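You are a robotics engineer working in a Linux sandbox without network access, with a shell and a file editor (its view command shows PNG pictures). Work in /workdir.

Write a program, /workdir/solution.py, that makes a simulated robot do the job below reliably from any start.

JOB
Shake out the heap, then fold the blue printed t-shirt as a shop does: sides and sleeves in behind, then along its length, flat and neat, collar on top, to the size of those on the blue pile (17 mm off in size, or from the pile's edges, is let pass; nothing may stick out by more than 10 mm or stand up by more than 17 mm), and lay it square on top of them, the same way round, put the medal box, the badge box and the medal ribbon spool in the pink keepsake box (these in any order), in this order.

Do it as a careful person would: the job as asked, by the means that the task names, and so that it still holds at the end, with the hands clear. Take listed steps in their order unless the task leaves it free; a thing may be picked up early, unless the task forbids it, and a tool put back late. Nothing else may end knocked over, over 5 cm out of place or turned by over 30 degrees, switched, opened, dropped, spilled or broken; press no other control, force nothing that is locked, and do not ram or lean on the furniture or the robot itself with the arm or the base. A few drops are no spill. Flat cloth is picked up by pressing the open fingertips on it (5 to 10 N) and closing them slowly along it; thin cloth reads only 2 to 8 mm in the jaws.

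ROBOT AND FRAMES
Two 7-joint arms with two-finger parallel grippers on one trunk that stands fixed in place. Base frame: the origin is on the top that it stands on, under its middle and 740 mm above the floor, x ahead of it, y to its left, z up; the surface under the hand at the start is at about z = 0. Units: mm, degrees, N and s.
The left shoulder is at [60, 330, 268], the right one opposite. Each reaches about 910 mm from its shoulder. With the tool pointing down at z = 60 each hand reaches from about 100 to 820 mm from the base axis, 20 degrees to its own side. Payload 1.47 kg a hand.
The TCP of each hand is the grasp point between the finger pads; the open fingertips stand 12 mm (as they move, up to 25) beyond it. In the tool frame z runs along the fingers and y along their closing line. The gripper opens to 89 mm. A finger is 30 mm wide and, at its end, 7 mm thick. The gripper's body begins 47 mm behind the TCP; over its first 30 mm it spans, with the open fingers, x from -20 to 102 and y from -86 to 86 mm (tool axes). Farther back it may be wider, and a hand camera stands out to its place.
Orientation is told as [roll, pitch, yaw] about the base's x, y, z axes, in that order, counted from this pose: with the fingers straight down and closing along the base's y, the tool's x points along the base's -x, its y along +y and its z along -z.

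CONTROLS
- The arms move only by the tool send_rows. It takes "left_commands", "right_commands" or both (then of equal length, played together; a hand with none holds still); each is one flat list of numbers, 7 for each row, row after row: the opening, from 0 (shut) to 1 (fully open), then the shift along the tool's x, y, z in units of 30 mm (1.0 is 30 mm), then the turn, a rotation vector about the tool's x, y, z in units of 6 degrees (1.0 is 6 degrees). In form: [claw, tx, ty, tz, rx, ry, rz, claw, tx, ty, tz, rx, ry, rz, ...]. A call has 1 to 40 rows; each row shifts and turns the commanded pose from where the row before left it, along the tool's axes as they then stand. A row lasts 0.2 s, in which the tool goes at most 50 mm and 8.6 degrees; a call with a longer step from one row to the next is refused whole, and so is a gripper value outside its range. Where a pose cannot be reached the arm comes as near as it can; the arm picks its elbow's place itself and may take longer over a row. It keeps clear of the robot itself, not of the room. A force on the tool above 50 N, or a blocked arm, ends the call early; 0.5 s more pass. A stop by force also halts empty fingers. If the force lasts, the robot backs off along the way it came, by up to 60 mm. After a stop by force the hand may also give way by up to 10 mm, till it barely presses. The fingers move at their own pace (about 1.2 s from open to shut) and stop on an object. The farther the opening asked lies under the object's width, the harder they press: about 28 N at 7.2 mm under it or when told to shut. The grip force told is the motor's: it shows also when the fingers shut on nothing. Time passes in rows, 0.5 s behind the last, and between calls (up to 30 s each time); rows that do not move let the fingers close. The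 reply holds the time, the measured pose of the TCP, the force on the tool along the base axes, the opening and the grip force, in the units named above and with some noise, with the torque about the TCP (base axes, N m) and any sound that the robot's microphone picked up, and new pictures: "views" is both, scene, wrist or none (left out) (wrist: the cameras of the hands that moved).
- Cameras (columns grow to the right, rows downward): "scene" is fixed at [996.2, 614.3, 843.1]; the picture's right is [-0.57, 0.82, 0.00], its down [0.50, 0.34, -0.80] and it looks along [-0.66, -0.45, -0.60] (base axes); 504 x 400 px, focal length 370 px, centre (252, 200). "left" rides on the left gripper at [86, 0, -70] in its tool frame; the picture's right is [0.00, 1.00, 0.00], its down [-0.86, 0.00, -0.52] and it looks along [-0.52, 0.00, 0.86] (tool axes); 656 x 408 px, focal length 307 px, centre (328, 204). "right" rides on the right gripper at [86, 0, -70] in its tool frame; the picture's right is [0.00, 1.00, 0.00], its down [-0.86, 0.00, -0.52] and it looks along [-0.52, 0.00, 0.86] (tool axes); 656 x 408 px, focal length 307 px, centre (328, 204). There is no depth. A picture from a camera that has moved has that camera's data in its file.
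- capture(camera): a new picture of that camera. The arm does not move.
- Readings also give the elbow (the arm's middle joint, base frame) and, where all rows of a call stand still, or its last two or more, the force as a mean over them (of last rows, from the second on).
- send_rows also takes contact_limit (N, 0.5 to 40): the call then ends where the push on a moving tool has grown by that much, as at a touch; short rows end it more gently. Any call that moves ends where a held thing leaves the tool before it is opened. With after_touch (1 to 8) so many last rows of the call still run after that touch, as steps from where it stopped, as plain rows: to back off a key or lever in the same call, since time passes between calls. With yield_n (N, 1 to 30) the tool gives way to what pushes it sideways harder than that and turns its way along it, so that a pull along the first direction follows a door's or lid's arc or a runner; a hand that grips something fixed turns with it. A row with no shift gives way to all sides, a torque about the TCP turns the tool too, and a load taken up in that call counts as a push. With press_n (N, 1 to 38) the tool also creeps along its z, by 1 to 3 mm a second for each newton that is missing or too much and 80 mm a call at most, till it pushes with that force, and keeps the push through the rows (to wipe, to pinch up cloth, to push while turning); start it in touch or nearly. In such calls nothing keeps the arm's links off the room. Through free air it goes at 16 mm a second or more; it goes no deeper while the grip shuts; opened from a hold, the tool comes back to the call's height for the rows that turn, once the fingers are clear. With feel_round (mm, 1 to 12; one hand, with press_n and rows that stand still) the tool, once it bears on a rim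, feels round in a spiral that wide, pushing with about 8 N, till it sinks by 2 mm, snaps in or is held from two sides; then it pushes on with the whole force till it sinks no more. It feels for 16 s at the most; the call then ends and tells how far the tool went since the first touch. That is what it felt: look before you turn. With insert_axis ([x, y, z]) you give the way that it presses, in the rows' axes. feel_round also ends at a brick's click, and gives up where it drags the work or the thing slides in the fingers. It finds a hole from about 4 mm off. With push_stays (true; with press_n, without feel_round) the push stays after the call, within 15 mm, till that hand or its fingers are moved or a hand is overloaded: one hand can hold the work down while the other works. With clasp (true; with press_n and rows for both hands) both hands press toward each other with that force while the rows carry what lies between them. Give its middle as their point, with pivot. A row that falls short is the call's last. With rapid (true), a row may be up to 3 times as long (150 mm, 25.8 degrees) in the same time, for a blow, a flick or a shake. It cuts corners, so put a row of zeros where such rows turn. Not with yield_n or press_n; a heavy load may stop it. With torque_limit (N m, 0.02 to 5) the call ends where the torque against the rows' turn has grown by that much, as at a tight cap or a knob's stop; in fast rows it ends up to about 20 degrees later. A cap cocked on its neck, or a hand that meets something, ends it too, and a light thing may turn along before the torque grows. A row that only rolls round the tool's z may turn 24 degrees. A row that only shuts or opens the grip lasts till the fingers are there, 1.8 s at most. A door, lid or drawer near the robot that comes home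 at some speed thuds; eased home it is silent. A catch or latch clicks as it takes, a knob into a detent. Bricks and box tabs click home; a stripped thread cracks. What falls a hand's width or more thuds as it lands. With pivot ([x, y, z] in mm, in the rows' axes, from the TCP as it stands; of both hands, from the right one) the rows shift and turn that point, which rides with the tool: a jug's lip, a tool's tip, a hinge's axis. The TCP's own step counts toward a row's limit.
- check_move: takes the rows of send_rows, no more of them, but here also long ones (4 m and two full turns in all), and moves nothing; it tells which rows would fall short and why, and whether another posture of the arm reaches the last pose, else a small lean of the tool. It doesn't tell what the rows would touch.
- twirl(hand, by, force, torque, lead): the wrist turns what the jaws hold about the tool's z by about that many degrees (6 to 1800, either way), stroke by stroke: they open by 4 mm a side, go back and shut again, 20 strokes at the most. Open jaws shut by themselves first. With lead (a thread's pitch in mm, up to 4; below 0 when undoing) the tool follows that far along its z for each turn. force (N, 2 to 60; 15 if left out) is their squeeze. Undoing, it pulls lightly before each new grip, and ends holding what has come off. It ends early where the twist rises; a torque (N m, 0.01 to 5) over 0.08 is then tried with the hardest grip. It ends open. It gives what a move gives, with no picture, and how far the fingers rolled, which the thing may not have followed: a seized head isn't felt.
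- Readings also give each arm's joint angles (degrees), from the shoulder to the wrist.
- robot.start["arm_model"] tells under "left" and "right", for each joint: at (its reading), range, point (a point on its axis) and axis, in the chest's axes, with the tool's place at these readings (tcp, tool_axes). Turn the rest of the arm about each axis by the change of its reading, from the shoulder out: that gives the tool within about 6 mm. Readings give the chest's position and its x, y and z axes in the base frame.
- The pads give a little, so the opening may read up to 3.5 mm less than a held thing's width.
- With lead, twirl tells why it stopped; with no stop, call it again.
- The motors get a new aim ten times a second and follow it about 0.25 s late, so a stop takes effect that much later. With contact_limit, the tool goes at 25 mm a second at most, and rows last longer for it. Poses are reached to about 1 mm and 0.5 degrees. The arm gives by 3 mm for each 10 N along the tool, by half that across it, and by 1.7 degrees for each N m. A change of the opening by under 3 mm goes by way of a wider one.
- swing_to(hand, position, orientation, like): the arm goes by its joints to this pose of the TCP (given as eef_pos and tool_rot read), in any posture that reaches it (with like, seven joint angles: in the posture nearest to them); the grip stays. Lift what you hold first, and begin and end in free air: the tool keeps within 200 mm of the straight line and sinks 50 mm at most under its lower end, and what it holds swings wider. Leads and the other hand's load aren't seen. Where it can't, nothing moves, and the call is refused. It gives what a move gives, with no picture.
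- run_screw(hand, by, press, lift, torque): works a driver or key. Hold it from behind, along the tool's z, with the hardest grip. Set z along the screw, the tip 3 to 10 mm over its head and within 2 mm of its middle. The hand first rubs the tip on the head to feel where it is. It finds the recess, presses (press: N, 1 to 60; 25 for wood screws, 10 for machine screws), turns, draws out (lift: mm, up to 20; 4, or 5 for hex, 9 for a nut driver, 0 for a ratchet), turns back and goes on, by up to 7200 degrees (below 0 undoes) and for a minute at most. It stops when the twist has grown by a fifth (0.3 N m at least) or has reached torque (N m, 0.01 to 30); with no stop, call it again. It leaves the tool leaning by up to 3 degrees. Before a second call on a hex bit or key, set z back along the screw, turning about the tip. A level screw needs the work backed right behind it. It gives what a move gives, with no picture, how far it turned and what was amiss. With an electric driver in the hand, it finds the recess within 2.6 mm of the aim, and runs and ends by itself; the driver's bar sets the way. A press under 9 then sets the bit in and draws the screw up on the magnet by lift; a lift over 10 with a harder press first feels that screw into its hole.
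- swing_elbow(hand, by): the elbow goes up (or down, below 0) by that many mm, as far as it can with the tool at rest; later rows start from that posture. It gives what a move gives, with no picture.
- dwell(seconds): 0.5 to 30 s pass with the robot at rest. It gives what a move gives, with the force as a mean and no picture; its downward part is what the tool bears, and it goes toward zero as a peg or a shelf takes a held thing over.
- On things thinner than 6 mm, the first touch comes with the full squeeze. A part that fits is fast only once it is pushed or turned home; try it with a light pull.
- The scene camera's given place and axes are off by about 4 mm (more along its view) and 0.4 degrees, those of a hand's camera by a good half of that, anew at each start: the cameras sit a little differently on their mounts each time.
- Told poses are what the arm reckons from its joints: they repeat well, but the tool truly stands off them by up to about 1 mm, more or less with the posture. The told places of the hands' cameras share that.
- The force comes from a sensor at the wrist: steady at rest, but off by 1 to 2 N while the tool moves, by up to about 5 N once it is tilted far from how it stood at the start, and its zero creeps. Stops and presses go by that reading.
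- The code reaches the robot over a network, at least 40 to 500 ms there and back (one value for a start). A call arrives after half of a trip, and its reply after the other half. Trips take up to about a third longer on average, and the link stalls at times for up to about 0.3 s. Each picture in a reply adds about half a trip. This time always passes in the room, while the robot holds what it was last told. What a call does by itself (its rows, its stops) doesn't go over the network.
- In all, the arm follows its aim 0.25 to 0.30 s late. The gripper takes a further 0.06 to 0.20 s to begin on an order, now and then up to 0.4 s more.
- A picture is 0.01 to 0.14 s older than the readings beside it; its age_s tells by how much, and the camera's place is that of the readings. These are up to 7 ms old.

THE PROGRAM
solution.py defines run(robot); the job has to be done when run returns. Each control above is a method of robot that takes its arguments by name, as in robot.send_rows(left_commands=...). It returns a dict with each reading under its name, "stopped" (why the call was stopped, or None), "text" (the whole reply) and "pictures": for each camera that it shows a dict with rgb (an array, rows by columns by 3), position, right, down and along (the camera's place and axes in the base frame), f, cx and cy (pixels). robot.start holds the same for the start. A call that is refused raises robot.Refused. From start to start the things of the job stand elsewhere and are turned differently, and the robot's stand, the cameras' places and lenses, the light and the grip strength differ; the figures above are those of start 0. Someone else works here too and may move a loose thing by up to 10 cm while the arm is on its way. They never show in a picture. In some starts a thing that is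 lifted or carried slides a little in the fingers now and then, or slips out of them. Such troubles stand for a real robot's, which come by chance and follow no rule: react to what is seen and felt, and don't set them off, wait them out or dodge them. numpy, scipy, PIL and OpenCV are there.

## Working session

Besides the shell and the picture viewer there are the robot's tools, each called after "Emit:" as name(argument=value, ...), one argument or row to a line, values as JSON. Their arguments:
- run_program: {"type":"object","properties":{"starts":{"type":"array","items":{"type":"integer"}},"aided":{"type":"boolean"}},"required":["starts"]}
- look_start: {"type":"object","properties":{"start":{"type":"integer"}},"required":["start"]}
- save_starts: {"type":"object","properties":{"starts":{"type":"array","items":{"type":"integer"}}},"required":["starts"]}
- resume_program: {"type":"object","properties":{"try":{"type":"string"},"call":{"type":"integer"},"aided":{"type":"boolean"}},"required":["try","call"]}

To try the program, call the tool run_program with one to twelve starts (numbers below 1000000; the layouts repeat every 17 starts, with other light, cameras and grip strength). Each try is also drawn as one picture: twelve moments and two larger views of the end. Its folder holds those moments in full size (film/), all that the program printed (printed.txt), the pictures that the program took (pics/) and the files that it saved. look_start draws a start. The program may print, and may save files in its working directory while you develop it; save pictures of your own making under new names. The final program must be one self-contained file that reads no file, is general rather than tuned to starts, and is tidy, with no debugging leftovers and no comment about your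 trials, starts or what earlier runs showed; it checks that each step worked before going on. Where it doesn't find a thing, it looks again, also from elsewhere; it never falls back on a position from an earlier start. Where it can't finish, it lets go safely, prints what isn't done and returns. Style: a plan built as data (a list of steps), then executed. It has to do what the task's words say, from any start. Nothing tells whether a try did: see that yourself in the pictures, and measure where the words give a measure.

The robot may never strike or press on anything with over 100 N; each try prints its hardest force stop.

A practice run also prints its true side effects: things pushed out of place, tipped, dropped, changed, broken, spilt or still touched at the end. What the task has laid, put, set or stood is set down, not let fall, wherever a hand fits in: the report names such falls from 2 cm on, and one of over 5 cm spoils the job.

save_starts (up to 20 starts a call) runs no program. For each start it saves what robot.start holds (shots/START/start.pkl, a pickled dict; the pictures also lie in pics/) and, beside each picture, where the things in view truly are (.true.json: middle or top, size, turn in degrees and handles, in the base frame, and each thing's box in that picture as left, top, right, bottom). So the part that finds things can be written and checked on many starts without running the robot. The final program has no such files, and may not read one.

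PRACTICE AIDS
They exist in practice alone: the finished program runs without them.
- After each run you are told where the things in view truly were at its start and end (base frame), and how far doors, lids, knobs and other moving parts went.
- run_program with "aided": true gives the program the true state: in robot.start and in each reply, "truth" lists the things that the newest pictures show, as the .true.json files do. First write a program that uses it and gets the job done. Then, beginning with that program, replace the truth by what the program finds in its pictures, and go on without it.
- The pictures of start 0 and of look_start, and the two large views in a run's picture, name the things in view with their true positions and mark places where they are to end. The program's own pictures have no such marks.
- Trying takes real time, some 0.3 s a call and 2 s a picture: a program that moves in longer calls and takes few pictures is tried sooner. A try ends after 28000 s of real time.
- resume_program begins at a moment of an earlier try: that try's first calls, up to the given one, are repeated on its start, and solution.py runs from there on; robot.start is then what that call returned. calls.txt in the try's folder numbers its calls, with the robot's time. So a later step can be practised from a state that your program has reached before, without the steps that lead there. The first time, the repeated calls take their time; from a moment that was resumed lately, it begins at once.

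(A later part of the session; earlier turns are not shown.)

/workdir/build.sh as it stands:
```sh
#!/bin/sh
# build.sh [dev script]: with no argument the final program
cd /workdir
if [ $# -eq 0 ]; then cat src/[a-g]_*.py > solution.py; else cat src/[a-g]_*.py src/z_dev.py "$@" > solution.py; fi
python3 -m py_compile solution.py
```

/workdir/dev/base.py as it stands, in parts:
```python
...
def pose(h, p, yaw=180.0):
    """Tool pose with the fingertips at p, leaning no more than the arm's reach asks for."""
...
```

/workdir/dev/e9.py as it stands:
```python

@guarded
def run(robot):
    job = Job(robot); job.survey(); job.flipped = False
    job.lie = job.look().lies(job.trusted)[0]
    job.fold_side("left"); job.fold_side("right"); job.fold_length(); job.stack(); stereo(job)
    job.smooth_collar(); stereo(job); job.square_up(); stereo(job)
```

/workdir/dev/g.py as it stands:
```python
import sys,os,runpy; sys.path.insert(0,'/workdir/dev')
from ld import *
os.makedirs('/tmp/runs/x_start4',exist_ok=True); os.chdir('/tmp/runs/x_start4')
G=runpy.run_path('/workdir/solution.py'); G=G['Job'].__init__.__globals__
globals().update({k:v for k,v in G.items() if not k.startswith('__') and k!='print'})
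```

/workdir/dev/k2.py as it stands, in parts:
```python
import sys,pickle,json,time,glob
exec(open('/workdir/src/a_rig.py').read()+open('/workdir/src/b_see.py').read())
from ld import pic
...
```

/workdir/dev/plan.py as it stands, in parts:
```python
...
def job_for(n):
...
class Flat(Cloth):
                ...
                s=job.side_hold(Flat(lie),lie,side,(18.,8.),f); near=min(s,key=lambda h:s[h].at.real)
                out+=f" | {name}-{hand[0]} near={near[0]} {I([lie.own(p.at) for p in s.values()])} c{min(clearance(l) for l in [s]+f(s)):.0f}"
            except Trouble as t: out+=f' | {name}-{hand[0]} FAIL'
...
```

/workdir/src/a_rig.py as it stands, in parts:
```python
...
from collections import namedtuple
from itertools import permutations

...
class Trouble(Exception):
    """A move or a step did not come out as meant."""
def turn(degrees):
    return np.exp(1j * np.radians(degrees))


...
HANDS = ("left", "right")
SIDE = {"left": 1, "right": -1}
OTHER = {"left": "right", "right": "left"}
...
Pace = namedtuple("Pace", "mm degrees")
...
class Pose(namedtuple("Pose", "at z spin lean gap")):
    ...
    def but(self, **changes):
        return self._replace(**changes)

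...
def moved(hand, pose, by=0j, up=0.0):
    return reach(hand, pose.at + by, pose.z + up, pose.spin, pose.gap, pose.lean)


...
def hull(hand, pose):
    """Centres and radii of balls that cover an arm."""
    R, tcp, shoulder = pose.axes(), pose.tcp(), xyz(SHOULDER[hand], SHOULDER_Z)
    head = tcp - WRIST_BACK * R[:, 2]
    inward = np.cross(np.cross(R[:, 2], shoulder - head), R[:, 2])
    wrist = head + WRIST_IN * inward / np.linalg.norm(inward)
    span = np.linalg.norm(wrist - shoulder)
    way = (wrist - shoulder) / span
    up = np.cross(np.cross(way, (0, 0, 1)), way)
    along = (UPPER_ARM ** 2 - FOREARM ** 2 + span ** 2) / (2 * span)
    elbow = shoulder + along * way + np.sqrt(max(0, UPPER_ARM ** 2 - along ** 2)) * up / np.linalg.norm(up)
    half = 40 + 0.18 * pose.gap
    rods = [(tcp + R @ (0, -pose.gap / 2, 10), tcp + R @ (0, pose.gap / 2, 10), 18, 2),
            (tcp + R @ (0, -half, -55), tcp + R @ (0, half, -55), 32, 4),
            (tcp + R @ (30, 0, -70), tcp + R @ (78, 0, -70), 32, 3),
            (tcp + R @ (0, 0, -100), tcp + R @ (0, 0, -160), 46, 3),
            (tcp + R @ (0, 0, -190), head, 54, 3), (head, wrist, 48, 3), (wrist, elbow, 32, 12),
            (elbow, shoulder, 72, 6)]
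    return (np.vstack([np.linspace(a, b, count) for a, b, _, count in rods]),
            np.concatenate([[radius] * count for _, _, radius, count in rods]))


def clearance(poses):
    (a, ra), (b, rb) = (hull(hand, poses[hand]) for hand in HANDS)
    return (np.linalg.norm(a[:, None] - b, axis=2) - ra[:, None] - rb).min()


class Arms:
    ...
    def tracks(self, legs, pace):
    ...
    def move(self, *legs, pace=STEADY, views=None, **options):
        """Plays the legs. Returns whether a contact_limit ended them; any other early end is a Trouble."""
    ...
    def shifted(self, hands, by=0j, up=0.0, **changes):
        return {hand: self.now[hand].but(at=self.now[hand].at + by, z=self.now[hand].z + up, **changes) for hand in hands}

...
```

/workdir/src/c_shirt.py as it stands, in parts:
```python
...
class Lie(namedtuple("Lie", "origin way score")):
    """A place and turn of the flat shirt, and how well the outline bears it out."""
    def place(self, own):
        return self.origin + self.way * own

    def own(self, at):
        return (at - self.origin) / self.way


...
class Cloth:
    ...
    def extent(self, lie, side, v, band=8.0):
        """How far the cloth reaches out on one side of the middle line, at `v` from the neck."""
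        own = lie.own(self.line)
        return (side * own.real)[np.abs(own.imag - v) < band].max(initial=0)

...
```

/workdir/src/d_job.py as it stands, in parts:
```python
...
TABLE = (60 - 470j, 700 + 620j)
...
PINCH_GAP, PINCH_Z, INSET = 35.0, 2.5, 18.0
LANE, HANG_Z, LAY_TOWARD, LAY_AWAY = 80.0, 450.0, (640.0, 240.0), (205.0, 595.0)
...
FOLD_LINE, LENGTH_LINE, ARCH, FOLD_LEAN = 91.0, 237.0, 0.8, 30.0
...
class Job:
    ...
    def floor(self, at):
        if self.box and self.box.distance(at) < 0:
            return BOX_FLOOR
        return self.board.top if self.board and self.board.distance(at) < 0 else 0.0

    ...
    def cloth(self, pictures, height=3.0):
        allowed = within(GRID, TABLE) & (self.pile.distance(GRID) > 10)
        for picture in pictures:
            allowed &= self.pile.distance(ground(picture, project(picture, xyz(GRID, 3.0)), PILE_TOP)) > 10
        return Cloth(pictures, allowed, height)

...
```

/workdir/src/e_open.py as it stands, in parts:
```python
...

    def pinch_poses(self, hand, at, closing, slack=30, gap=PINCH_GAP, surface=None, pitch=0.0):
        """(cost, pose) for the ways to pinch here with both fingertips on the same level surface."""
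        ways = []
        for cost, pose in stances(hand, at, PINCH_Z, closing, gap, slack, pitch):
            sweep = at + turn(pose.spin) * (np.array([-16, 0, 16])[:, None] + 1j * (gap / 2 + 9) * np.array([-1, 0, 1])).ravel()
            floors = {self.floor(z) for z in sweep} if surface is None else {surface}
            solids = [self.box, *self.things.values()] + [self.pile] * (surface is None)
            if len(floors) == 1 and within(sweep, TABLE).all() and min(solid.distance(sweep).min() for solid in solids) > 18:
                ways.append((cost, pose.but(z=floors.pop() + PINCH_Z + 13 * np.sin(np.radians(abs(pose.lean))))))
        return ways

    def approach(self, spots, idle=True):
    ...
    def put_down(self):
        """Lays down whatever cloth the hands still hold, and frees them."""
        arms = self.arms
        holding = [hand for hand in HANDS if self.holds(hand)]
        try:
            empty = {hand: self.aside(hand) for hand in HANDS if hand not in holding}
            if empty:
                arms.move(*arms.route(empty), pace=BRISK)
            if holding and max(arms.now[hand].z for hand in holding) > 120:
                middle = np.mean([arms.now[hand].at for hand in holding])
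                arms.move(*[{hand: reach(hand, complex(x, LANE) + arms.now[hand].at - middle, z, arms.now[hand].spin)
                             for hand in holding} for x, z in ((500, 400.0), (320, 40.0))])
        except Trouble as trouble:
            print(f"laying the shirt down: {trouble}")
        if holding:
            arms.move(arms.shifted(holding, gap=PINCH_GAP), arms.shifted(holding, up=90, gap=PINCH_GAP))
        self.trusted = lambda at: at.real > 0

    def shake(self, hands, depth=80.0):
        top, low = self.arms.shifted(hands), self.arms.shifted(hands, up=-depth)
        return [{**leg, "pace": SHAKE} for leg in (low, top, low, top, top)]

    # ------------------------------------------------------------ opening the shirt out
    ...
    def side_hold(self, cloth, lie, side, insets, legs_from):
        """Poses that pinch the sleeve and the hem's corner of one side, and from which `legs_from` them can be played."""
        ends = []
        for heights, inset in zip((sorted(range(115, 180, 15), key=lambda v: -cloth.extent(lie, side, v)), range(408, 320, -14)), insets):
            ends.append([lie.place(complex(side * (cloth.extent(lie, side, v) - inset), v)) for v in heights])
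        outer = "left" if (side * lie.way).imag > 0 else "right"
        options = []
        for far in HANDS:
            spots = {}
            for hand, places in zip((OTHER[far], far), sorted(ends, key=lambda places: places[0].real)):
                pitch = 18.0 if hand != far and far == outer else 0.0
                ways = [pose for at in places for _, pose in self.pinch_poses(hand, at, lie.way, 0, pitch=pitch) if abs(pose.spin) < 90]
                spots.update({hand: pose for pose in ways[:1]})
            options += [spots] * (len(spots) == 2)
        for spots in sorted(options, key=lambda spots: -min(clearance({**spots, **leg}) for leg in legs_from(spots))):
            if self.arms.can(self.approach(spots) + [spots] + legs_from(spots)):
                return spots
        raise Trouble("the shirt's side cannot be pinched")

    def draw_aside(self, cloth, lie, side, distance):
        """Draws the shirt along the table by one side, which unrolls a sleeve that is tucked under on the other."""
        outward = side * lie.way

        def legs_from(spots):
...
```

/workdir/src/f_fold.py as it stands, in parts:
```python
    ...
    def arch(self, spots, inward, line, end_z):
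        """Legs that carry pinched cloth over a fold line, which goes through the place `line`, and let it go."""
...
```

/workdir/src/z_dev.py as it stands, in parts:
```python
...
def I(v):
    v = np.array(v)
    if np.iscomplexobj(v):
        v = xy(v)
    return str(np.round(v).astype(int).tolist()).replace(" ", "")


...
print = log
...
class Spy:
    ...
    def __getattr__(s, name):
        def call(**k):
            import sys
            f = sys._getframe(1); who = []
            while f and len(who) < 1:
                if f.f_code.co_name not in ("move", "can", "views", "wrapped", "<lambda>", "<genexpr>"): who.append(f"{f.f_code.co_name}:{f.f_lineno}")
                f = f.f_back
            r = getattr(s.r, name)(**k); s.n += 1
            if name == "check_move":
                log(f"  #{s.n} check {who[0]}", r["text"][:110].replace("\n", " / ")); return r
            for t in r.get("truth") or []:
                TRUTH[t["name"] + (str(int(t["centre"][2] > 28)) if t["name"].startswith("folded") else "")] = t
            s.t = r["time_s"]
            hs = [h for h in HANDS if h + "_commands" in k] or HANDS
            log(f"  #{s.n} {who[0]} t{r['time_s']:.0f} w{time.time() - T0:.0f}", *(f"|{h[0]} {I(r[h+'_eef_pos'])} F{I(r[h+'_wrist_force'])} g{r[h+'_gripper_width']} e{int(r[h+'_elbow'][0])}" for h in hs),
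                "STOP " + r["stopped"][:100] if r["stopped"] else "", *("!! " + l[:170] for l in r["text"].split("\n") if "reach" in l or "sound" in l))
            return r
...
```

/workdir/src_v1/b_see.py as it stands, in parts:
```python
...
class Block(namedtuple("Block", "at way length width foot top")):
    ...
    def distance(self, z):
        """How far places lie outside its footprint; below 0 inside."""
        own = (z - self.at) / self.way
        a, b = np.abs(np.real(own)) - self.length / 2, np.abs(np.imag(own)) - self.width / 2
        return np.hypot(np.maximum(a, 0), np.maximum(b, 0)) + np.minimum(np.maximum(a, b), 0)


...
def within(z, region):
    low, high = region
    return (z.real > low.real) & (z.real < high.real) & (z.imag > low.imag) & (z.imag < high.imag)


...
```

```bash
cd /workdir && grep -l "other arm" runs/*/log.txt; grep -h "other arm" runs/010*/log.txt runs/011*/log.txt | cut -c1-230 | head; grep -v check runs/011_start4/log.txt | grep draw_aside -A1 | cut -c1-200 | head -30
```

```text
runs/006_start0/log.txt
runs/006_start13/log.txt
runs/006_start8/log.txt
runs/007_start0/log.txt
runs/009_start1/log.txt
runs/012_start3/log.txt
PINCH draw_aside l [310,-67] z7 spin -0 lean 18 own [184,130] r [588,-19] z2 spin -0 lean 0 own [134,408]
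  #5 pinch:823 t200 w1194 |l [302,-68,31] F[0,0,1] g35.2 e154 |r [587,-18,27] F[0,1,3] g34.8 e273 
--
  #7 draw_aside:1059 t209 w1322 |l [302,-217,35] F[0,0,0] g4.4 e181 |r [586,-169,36] F[0,0,0] g4.4 e250 
  #8 let_go:839 t212 w1346 |l [301,-239,115] F[0,0,0] g34.4 e169 |r [586,-190,117] F[0,0,0] g35.2 e213 
--
PINCH draw_aside r [329,167] z7 spin -0 lean 18 own [-212,145] l [592,93] z2 spin -0 lean 0 own [-140,408]
  #11 pinch:823 t219 w1362 |l [592,92,27] F[0,0,2] g35.2 e252 |r [320,167,30] F[0,0,0] g34.8 e208 
--
  #13 draw_aside:1059 t227 w1455 |l [592,229,36] F[0,0,0] g4.8 e242 |r [320,302,36] F[0,0,0] g3.6 e199 
  #14 let_go:839 t229 w1465 |l [592,251,116] F[0,0,0] g34.4 e207 |r [320,325,115] F[0,0,0] g35.2 e183 
--
PINCH draw_aside l [381,-91] z7 spin 1 lean 18 own [187,175] r [612,-34] z2 spin 1 lean 0 own [135,408]
  #25 pinch:823 t264 w1614 |l [372,-91,30] F[0,0,1] g34.8 e187 |r [611,-33,28] F[0,0,1] g34.8 e294 
--
  #27 draw_aside:1059 t269 w1682 |l [376,-229,43] F[0,0,0] g4.4 e204 |r [614,-172,36] F[0,0,0] g3.2 e274 
  #28 let_go:839 t271 w1709 |l [376,-251,123] F[0,0,0] g34.4 e192 |r [615,-194,118] F[0,0,0] g34.8 e239 
--
PINCH draw_aside r [314,173] z7 spin 3 lean 18 own [-229,115] l [611,99] z2 spin 3 lean 0 own [-139,408]
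  #31 pinch:823 t279 w1730 |l [611,99,27] F[0,0,2] g35.2 e271 |r [304,172,31] F[0,0,0] g35.2 e231 
--
  #33 draw_aside:1059 t287 w1833 |l [602,239,35] F[0,0,0] g4.8 e252 |r [298,311,36] F[0,0,0] g3.6 e211 
  #34 let_go:839 t289 w1851 |l [602,262,116] F[0,0,0] g34.8 e216 |r [296,334,116] F[0,0,0] g34.8 e192 
```

```bash
cd /workdir && python3 - <<'EOF'
p='src/a_rig.py'; s=open(p).read()
s=s.replace("(elbow, shoulder, 72, 6)]","(elbow, shoulder, 24, 6), (housing, housing, 52, 1)]")
s=s.replace("    half = 40 + 0.18 * pose.gap\n","    housing, half = shoulder + (45, -55 * SIDE[hand], 82), 40 + 0.18 * pose.gap\n")
open(p,'w').write(s)
p='src/e_open.py'; s=open(p).read()
s=s.replace('''            print(f"laying the shirt down: {trouble}")
        if holding:
            arms.move(arms.shifted(holding, gap=PINCH_GAP), arms.shifted(holding, up=90, gap=PINCH_GAP))
        self.trusted = lambda at: at.real > 0
''','''            print(f"laying the shirt down: {trouble}")
        for hand in sorted(HANDS, key=lambda hand: SIDE[hand] * arms.now[hand].at.imag):
            free = arms.now[hand].but(gap=max(PINCH_GAP, arms.now[hand].gap))
            crossed = SIDE[hand] * (free.at.imag - LANE) < -100
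            if free.z < 130 or free.gap != arms.now[hand].gap:
                with suppress(Trouble):
                    arms.move({hand: free}, *[{hand: moved(hand, free, 130j * SIDE[hand] * crossed, up)} for up in (25, 90)])
        self.trusted = lambda at: at.real > 0
''')
open(p,'w').write(s)
p='src/a_rig.py'; s=open(p).read()
s=s.replace("from itertools import","from contextlib import suppress\nfrom itertools import")
open(p,'w').write(s)
p='src/z_dev.py'; s=open(p).read()
s=s.replace("e{int(r[h+'_elbow'][0])}","e{I(r[h+'_elbow'])}")
open(p,'w').write(s)
EOF
./build.sh dev/e9.py; cd dev; python3 plan.py 0 1 2 3 4 5 6 7 9 13
```

```text
0 pile [496,473] | near-l FAIL | near-r near=l [[228,115],[147,408]] c81 | far-l FAIL | far-r near=r [[-147,408],[-213,145]] c62
1 pile [535,414] | near-l FAIL | near-r near=l [[228,115],[147,408]] c81 | far-l FAIL | far-r near=l [[-147,408],[-228,115]] c66
2 pile [504,444] | near-l FAIL | near-r near=l [[228,115],[147,408]] c81 | far-l FAIL | far-r near=l [[-147,408],[-228,115]] c66
3 pile [512,456] | near-l FAIL | near-r near=l [[228,115],[147,408]] c81 | far-l FAIL | far-r near=l [[-147,408],[-228,115]] c68
4 pile [537,420] | near-l FAIL | near-r near=l [[228,115],[147,408]] c81 | far-l FAIL | far-r FAIL
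5 pile [522,477] | near-l FAIL | near-r near=l [[228,115],[147,408]] c81 | far-l FAIL | far-r near=l [[-147,408],[-228,115]] c66
6 pile [524,399] | near-l FAIL | near-r near=l [[228,115],[147,408]] c81 | far-l FAIL | far-r FAIL
7 pile [507,437] | near-l FAIL | near-r near=l [[228,115],[147,408]] c81 | far-l FAIL | far-r near=l [[-147,408],[-228,115]] c66
9 pile [504,452] | near-l FAIL | near-r near=l [[228,115],[147,408]] c81 | far-l FAIL | far-r near=l [[-147,408],[-222,130]] c64
13 pile [516,442] | near-l FAIL | near-r near=l [[228,115],[147,408]] c81 | far-l FAIL | far-r FAIL
```

```bash
cd /workdir/dev && cat > t3.py <<'EOF'
from plan import *
def why(n,lie,hand):
    job=job_for(n); cloth=Flat(lie); side=SIDE[hand]*np.sign(lie.way.imag); inward,line=-side*lie.way,lie.place(side*FOLD_LINE)
    can=job.arms.can
    def spy(legs):
        tr=job.arms.tracks([{**l,'pace':Pace(35,15)} for l in legs],None); best=(999,)
        for k,ps in enumerate(zip(*tr.values())):
            sp=dict(zip(tr,ps)); (a,ra),(b,rb)=(hull(h,sp[h]) for h in HANDS); d=np.linalg.norm(a[:,None]-b,axis=2)-ra[:,None]-rb; i,j=np.unravel_index(d.argmin(),d.shape)
            best=min(best,(round(d.min()),k,len(tr['left']),int(ra[i]),int(rb[j]),I(sp['left'].at),I(sp['right'].at),I(sp['left'].z)))
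        print('  ',best,[ (h,I(p.at),I(p.lean)) for h,p in legs[-12].items()]); return can(legs)
    job.arms.can=spy; print(n,lie,hand)
    try: job.side_hold(cloth,lie,side,(18.,8.),lambda s:job.arch(s,inward,line,14.)); print('   ok')
    except Trouble as t: print('   fail')
why(4,Lie(193+90j,-1j,900),'left'); why(4,Lie(655+60j,1j,900),'left'); why(4,Lie(655+60j,1j,900),'right'); why(0,Lie(655+60j,1j,900),'left')
EOF
python3 t3.py
```

```text
4 Lie(origin=(193+90j), way=(-0-1j), score=900) left
   (4, 16, 44, 52, 48, '[601,237]', '[308,318]', '92') [('right', '[308,318]', '[18,0]'), ('left', '[601,237]', '[0,0]')]
   (-72, 42, 43, 54, 32, '[308,17]', '[601,99]', '95') [('left', '[308,318]', '[-4,0]'), ('right', '[601,237]', '[36,0]')]
   fail
4 Lie(origin=(655+60j), way=1j, score=900) left
   (-16, 14, 42, 52, 54, '[510,273]', '[247,207]', '92') [('right', '[247,207]', '[18,0]'), ('left', '[510,273]', '[0,0]')]
   (-37, 14, 41, 54, 48, '[258,208]', '[503,250]', '118') [('left', '[247,207]', '[-10,0]'), ('right', '[510,273]', '[26,0]')]
   fail
4 Lie(origin=(655+60j), way=1j, score=900) right
   fail
0 Lie(origin=(655+60j), way=1j, score=900) left
   (-16, 14, 42, 52, 54, '[540,288]', '[247,207]', '92') [('right', '[247,207]', '[18,0]'), ('left', '[540,288]', '[0,0]')]
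   (-52, 14, 41, 54, 48, '[258,208]', '[517,259]', '118') [('left', '[247,207]', '[-10,0]'), ('right', '[525,282]', '[36,0]')]
   fail
```

```bash
cd /workdir && python3 - <<'EOF'
p='src/e_open.py'; s=open(p).read()
old=s[s.index("        ends = []\n        for heights"):s.index('        raise Trouble("the shirt\'s side cannot be pinched")')]
new='''        ends = []
        for heights, inset, bias in ((range(115, 180, 15), insets[0], -0.1), (range(408, 320, -14), insets[1], 0.7)):
            places = [complex(cloth.extent(lie, side, v) - inset - deeper, v) for v in heights for deeper in (0, 12, 24, 36)]
            places.sort(key=lambda own: -own.real - bias * own.imag)
            ends.append([lie.place(complex(side * own.real, own.imag)) for own in places])
        ends.sort(key=lambda places: places[0].real)

        def first_pose(hand, places, pitch):
            poses = (pose for at in places for _, pose in self.pinch_poses(hand, at, lie.way, 0, pitch=pitch))
            return next((pose for pose in poses if abs(pose.spin) < 90), None)

        def room(spots):
            return min(60, *(clearance({**spots, **leg}) for leg in legs_from(spots))) - 0.3 * sum(abs(p.lean) for p in spots.values())

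        options = [{near: first_pose(near, ends[0], pitch), OTHER[near]: first_pose(OTHER[near], ends[1], 0.0)}
                   for near in HANDS for pitch in (0.0, 6.0, 12.0, 18.0)]
        for spots in sorted((spots for spots in options if all(spots.values())), key=room, reverse=True):
            if self.arms.can(self.approach(spots) + [spots] + legs_from(spots)):
                return spots
'''
s=s.replace(old,new); open(p,'w').write(s)
p='dev/plan.py'; s=open(p).read()
s=s.replace("near={near[0]} ","{near[0]}{abs(s[near].lean):.0f} ")
open(p,'w').write(s)
EOF
./build.sh dev/e9.py; cd dev; time python3 plan.py 0 1 2 3 4 5 6 7 8 9 10 11 12 13 14 15 16
```

```text
0 pile [496,473] | near-l r12 [[-228,115],[-147,408]] c35 | near-r l12 [[228,115],[147,408]] c61 | far-l r0 [[147,408],[228,115]] c65 | far-r l0 [[-147,408],[-213,145]] c61
1 pile [535,414] | near-l r12 [[-228,115],[-147,408]] c35 | near-r l12 [[228,115],[147,408]] c61 | far-l r0 [[147,408],[213,145]] c63 | far-r l0 [[-147,408],[-228,115]] c68
2 pile [504,444] | near-l r12 [[-228,115],[-147,408]] c35 | near-r l12 [[228,115],[147,408]] c61 | far-l r0 [[147,408],[228,115]] c65 | far-r l0 [[-147,408],[-228,115]] c68
3 pile [512,456] | near-l r12 [[-228,115],[-147,408]] c35 | near-r l12 [[228,115],[147,408]] c61 | far-l r0 [[147,408],[228,115]] c65 | far-r l0 [[-147,408],[-228,115]] c69
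4 pile [537,420] | near-l r12 [[-228,115],[-147,408]] c35 | near-r l12 [[228,115],[147,408]] c61 | far-l r0 [[147,408],[216,115]] c69 | far-r FAIL
5 pile [522,477] | near-l r12 [[-228,115],[-147,408]] c35 | near-r l12 [[228,115],[147,408]] c61 | far-l r0 [[147,408],[228,115]] c65 | far-r l0 [[-147,408],[-228,115]] c68
6 pile [524,399] | near-l r12 [[-228,115],[-147,408]] c35 | near-r l12 [[228,115],[147,408]] c61 | far-l r0 [[147,408],[198,175]] c55 | far-r l0 [[-147,408],[-216,115]] c74
7 pile [507,437] | near-l r12 [[-228,115],[-147,408]] c35 | near-r l12 [[228,115],[147,408]] c61 | far-l r0 [[147,408],[228,115]] c65 | far-r l0 [[-147,408],[-228,115]] c68
8 pile [485,494] | near-l r12 [[-228,115],[-147,408]] c35 | near-r l12 [[228,115],[147,408]] c61 | far-l r0 [[147,408],[228,115]] c65 | far-r r0 [[-147,408],[-207,160]] c59
9 pile [504,452] | near-l r12 [[-228,115],[-147,408]] c35 | near-r l12 [[228,115],[147,408]] c61 | far-l r0 [[147,408],[213,145]] c63 | far-r l0 [[-147,408],[-222,130]] c65
10 pile [495,401] | near-l r12 [[-228,115],[-147,408]] c35 | near-r l12 [[228,115],[147,408]] c61 | far-l r0 [[147,408],[198,175]] c55 | far-r l0 [[-147,408],[-228,115]] c69
11 pile [477,399] | near-l r12 [[-228,115],[-147,408]] c35 | near-r l6 [[192,115],[147,408]] c66 | far-l r0 [[147,408],[192,115]] c69 | far-r l0 [[-147,408],[-228,115]] c68
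12 pile [535,-365] | near-l r12 [[-228,115],[-147,408]] c35 | near-r l12 [[228,115],[147,408]] c61 | far-l r0 [[147,408],[228,115]] c65 | far-r FAIL
13 pile [516,442] | near-l r12 [[-228,115],[-147,408]] c35 | near-r l12 [[228,115],[147,408]] c61 | far-l r0 [[147,408],[228,115]] c65 | far-r FAIL
14 pile [526,483] | near-l r12 [[-228,115],[-147,408]] c35 | near-r l12 [[228,115],[147,408]] c61 | far-l r0 [[147,408],[228,115]] c65 | far-r l0 [[-147,408],[-228,115]] c68
15 pile [535,-365] | near-l r12 [[-228,115],[-147,408]] c35 | near-r l12 [[228,115],[147,408]] c61 | far-l r0 [[147,408],[228,115]] c65 | far-r l0 [[-147,408],[-228,115]] c68
16 pile [516,420] | near-l r12 [[-228,115],[-147,408]] c35 | near-r l12 [[228,115],[147,408]] c61 | far-l r0 [[147,408],[204,115]] c69 | far-r l0 [[-147,408],[-228,115]] c68
real	0m10.344s
user	0m10.469s
sys	0m0.060s
```

```bash
cd /workdir && python3 - <<'EOF'
p='src/e_open.py'; s=open(p).read()
old=s[s.index("            floors = {self.floor(z)"):s.index("        return ways\n")]
new='''            floor = self.level(at, turn(pose.spin), gap) if surface is None else surface
            solids = [self.box, *self.things.values()] + [self.pile] * (surface is None)
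            if floor is not None and within(sweep, TABLE).all() and min(solid.distance(sweep).min() for solid in solids) > 18:
                ways.append((cost, pose.but(z=floor + PINCH_Z + 13 * np.sin(np.radians(abs(pose.lean))))))
'''
s=s.replace(old,new)
s=s.replace('''    def pinch_poses(self''','''    def level(self, at, facing, gap):
        """The height of what both fingertips would stand on, or None if only one would be on the board."""
        if not self.board:
            return 0.0
        fingers = self.board.distance(at + facing * (np.arange(-15, 16, 5)[:, None] + 1j * (gap / 2 + 3) * np.array([-1, 0, 1]))).min(0)
        return self.board.top if fingers.max() < -3 else 0.0 if fingers.min() > 6 else None

    def pinch_poses(self''')
s=s.replace("((range(115, 180, 15), insets[0], -0.1)","((range(85, 180, 10), insets[0], 0.0)")
open(p,'w').write(s)
EOF
./build.sh dev/e9.py; cd dev; cat > t4.py <<'EOF'
from plan import *
for n in range(17):
    job=job_for(n); out=f'{n}'
    if n in(12,15): continue
    for name,x,w in (('near',193,-1j),('far',655,1j)):
      for hand in HANDS:
        out+=f' |{name}-{hand[0]} '
        for lane in (20,50,80,110):
            lie=Lie(complex(x,lane),w,900)
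            side=SIDE[hand]*np.sign(lie.way.imag); inward,line=-side*lie.way,lie.place(side*FOLD_LINE)
            try:
                s=job.side_hold(Flat(lie),lie,side,(18.,8.),lambda spots: job.arch(spots,inward,line,14.)); o=sorted([lie.own(p.at) for p in s.values()],key=lambda z:z.imag)
                out+=f"{abs(o[0].real):.0f}{'*' if abs(o[1].real)<140 or o[1].imag<390 else ' '}"
            except Trouble as t: out+='--- '
    print(out)
EOF
python3 t4.py
```

```text
0 |near-l 228 228 228 ---  |near-r 219*219 228 228  |far-l 228 228 228 228  |far-r 213 219 219 228 
1 |near-l 228 228 228 ---  |near-r 228 228 228 228  |far-l 228 219 198 168  |far-r 228 228 228 228 
2 |near-l 228 228 228 ---  |near-r 228 228 228 228  |far-l 228 228 228 198  |far-r 216 228 228 228 
3 |near-l 228 228 228 ---  |near-r 228*228 228 228  |far-l 228 228 228 204  |far-r 228 228 228 225 
4 |near-l 228 228 228 ---  |near-r 228 228 228 228  |far-l 228 228 201 162  |far-r 228 225 198 213 
5 |near-l 228 228 228 ---  |near-r 228 228 228 228  |far-l 228 228 228 228  |far-r 228 228 228 228 
6 |near-l 228 228 228 ---  |near-r 228 228 228 228  |far-l 228 204 180 ---  |far-r 228 228 213 216 
7 |near-l 228 228 228 ---  |near-r 228 228 228 228  |far-l 228 228 216 189  |far-r 228 228 228 228 
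8 |near-l 228 228 228 ---  |near-r 228 228 228 228  |far-l 228 228 228 228  |far-r 213 219 225 228 
9 |near-l 228 228 228 ---  |near-r 228 228*228 228  |far-l 228 225 210 186  |far-r 213 228 228 228 
10 |near-l 228 228 228 ---  |near-r 228 228*228 228  |far-l 228 204 174 ---  |far-r 216 228 228 228 
11 |near-l 228 228 228 ---  |near-r 228 228 225 228  |far-l 228 204 174 ---  |far-r 228 228 228 228 
13 |near-l 228 228 228 ---  |near-r 228 228 228 228  |far-l 228 228 213 192  |far-r 219 228 198 216 
14 |near-l 228 228 228 ---  |near-r 228 228 228 228  |far-l 228 228 228 225  |far-r 228 228 228 228 
16 |near-l 228 228 228 ---  |near-r 228 228 228 228  |far-l 228 216 201 174  |far-r 228 228 228 228 
```

```bash
cd /workdir && ls && cat build.sh && wc -l src/*.py
```

```text
__pycache__
build.sh
dev
pics
runs
shots
solution.py
src
src_v1
start0
#!/bin/sh
# build.sh [dev script]: with no argument the final program
cd /workdir
if [ $# -eq 0 ]; then cat src/[a-g]_*.py > solution.py; else cat src/[a-g]_*.py src/z_dev.py "$@" > solution.py; fi
python3 -m py_compile solution.py
  284 src/a_rig.py
  142 src/b_see.py
  184 src/c_shirt.py
  215 src/d_job.py
  331 src/e_open.py
  173 src/f_fold.py
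   74 src/g_plan.py
  120 src/z_dev.py
 1523 total
```

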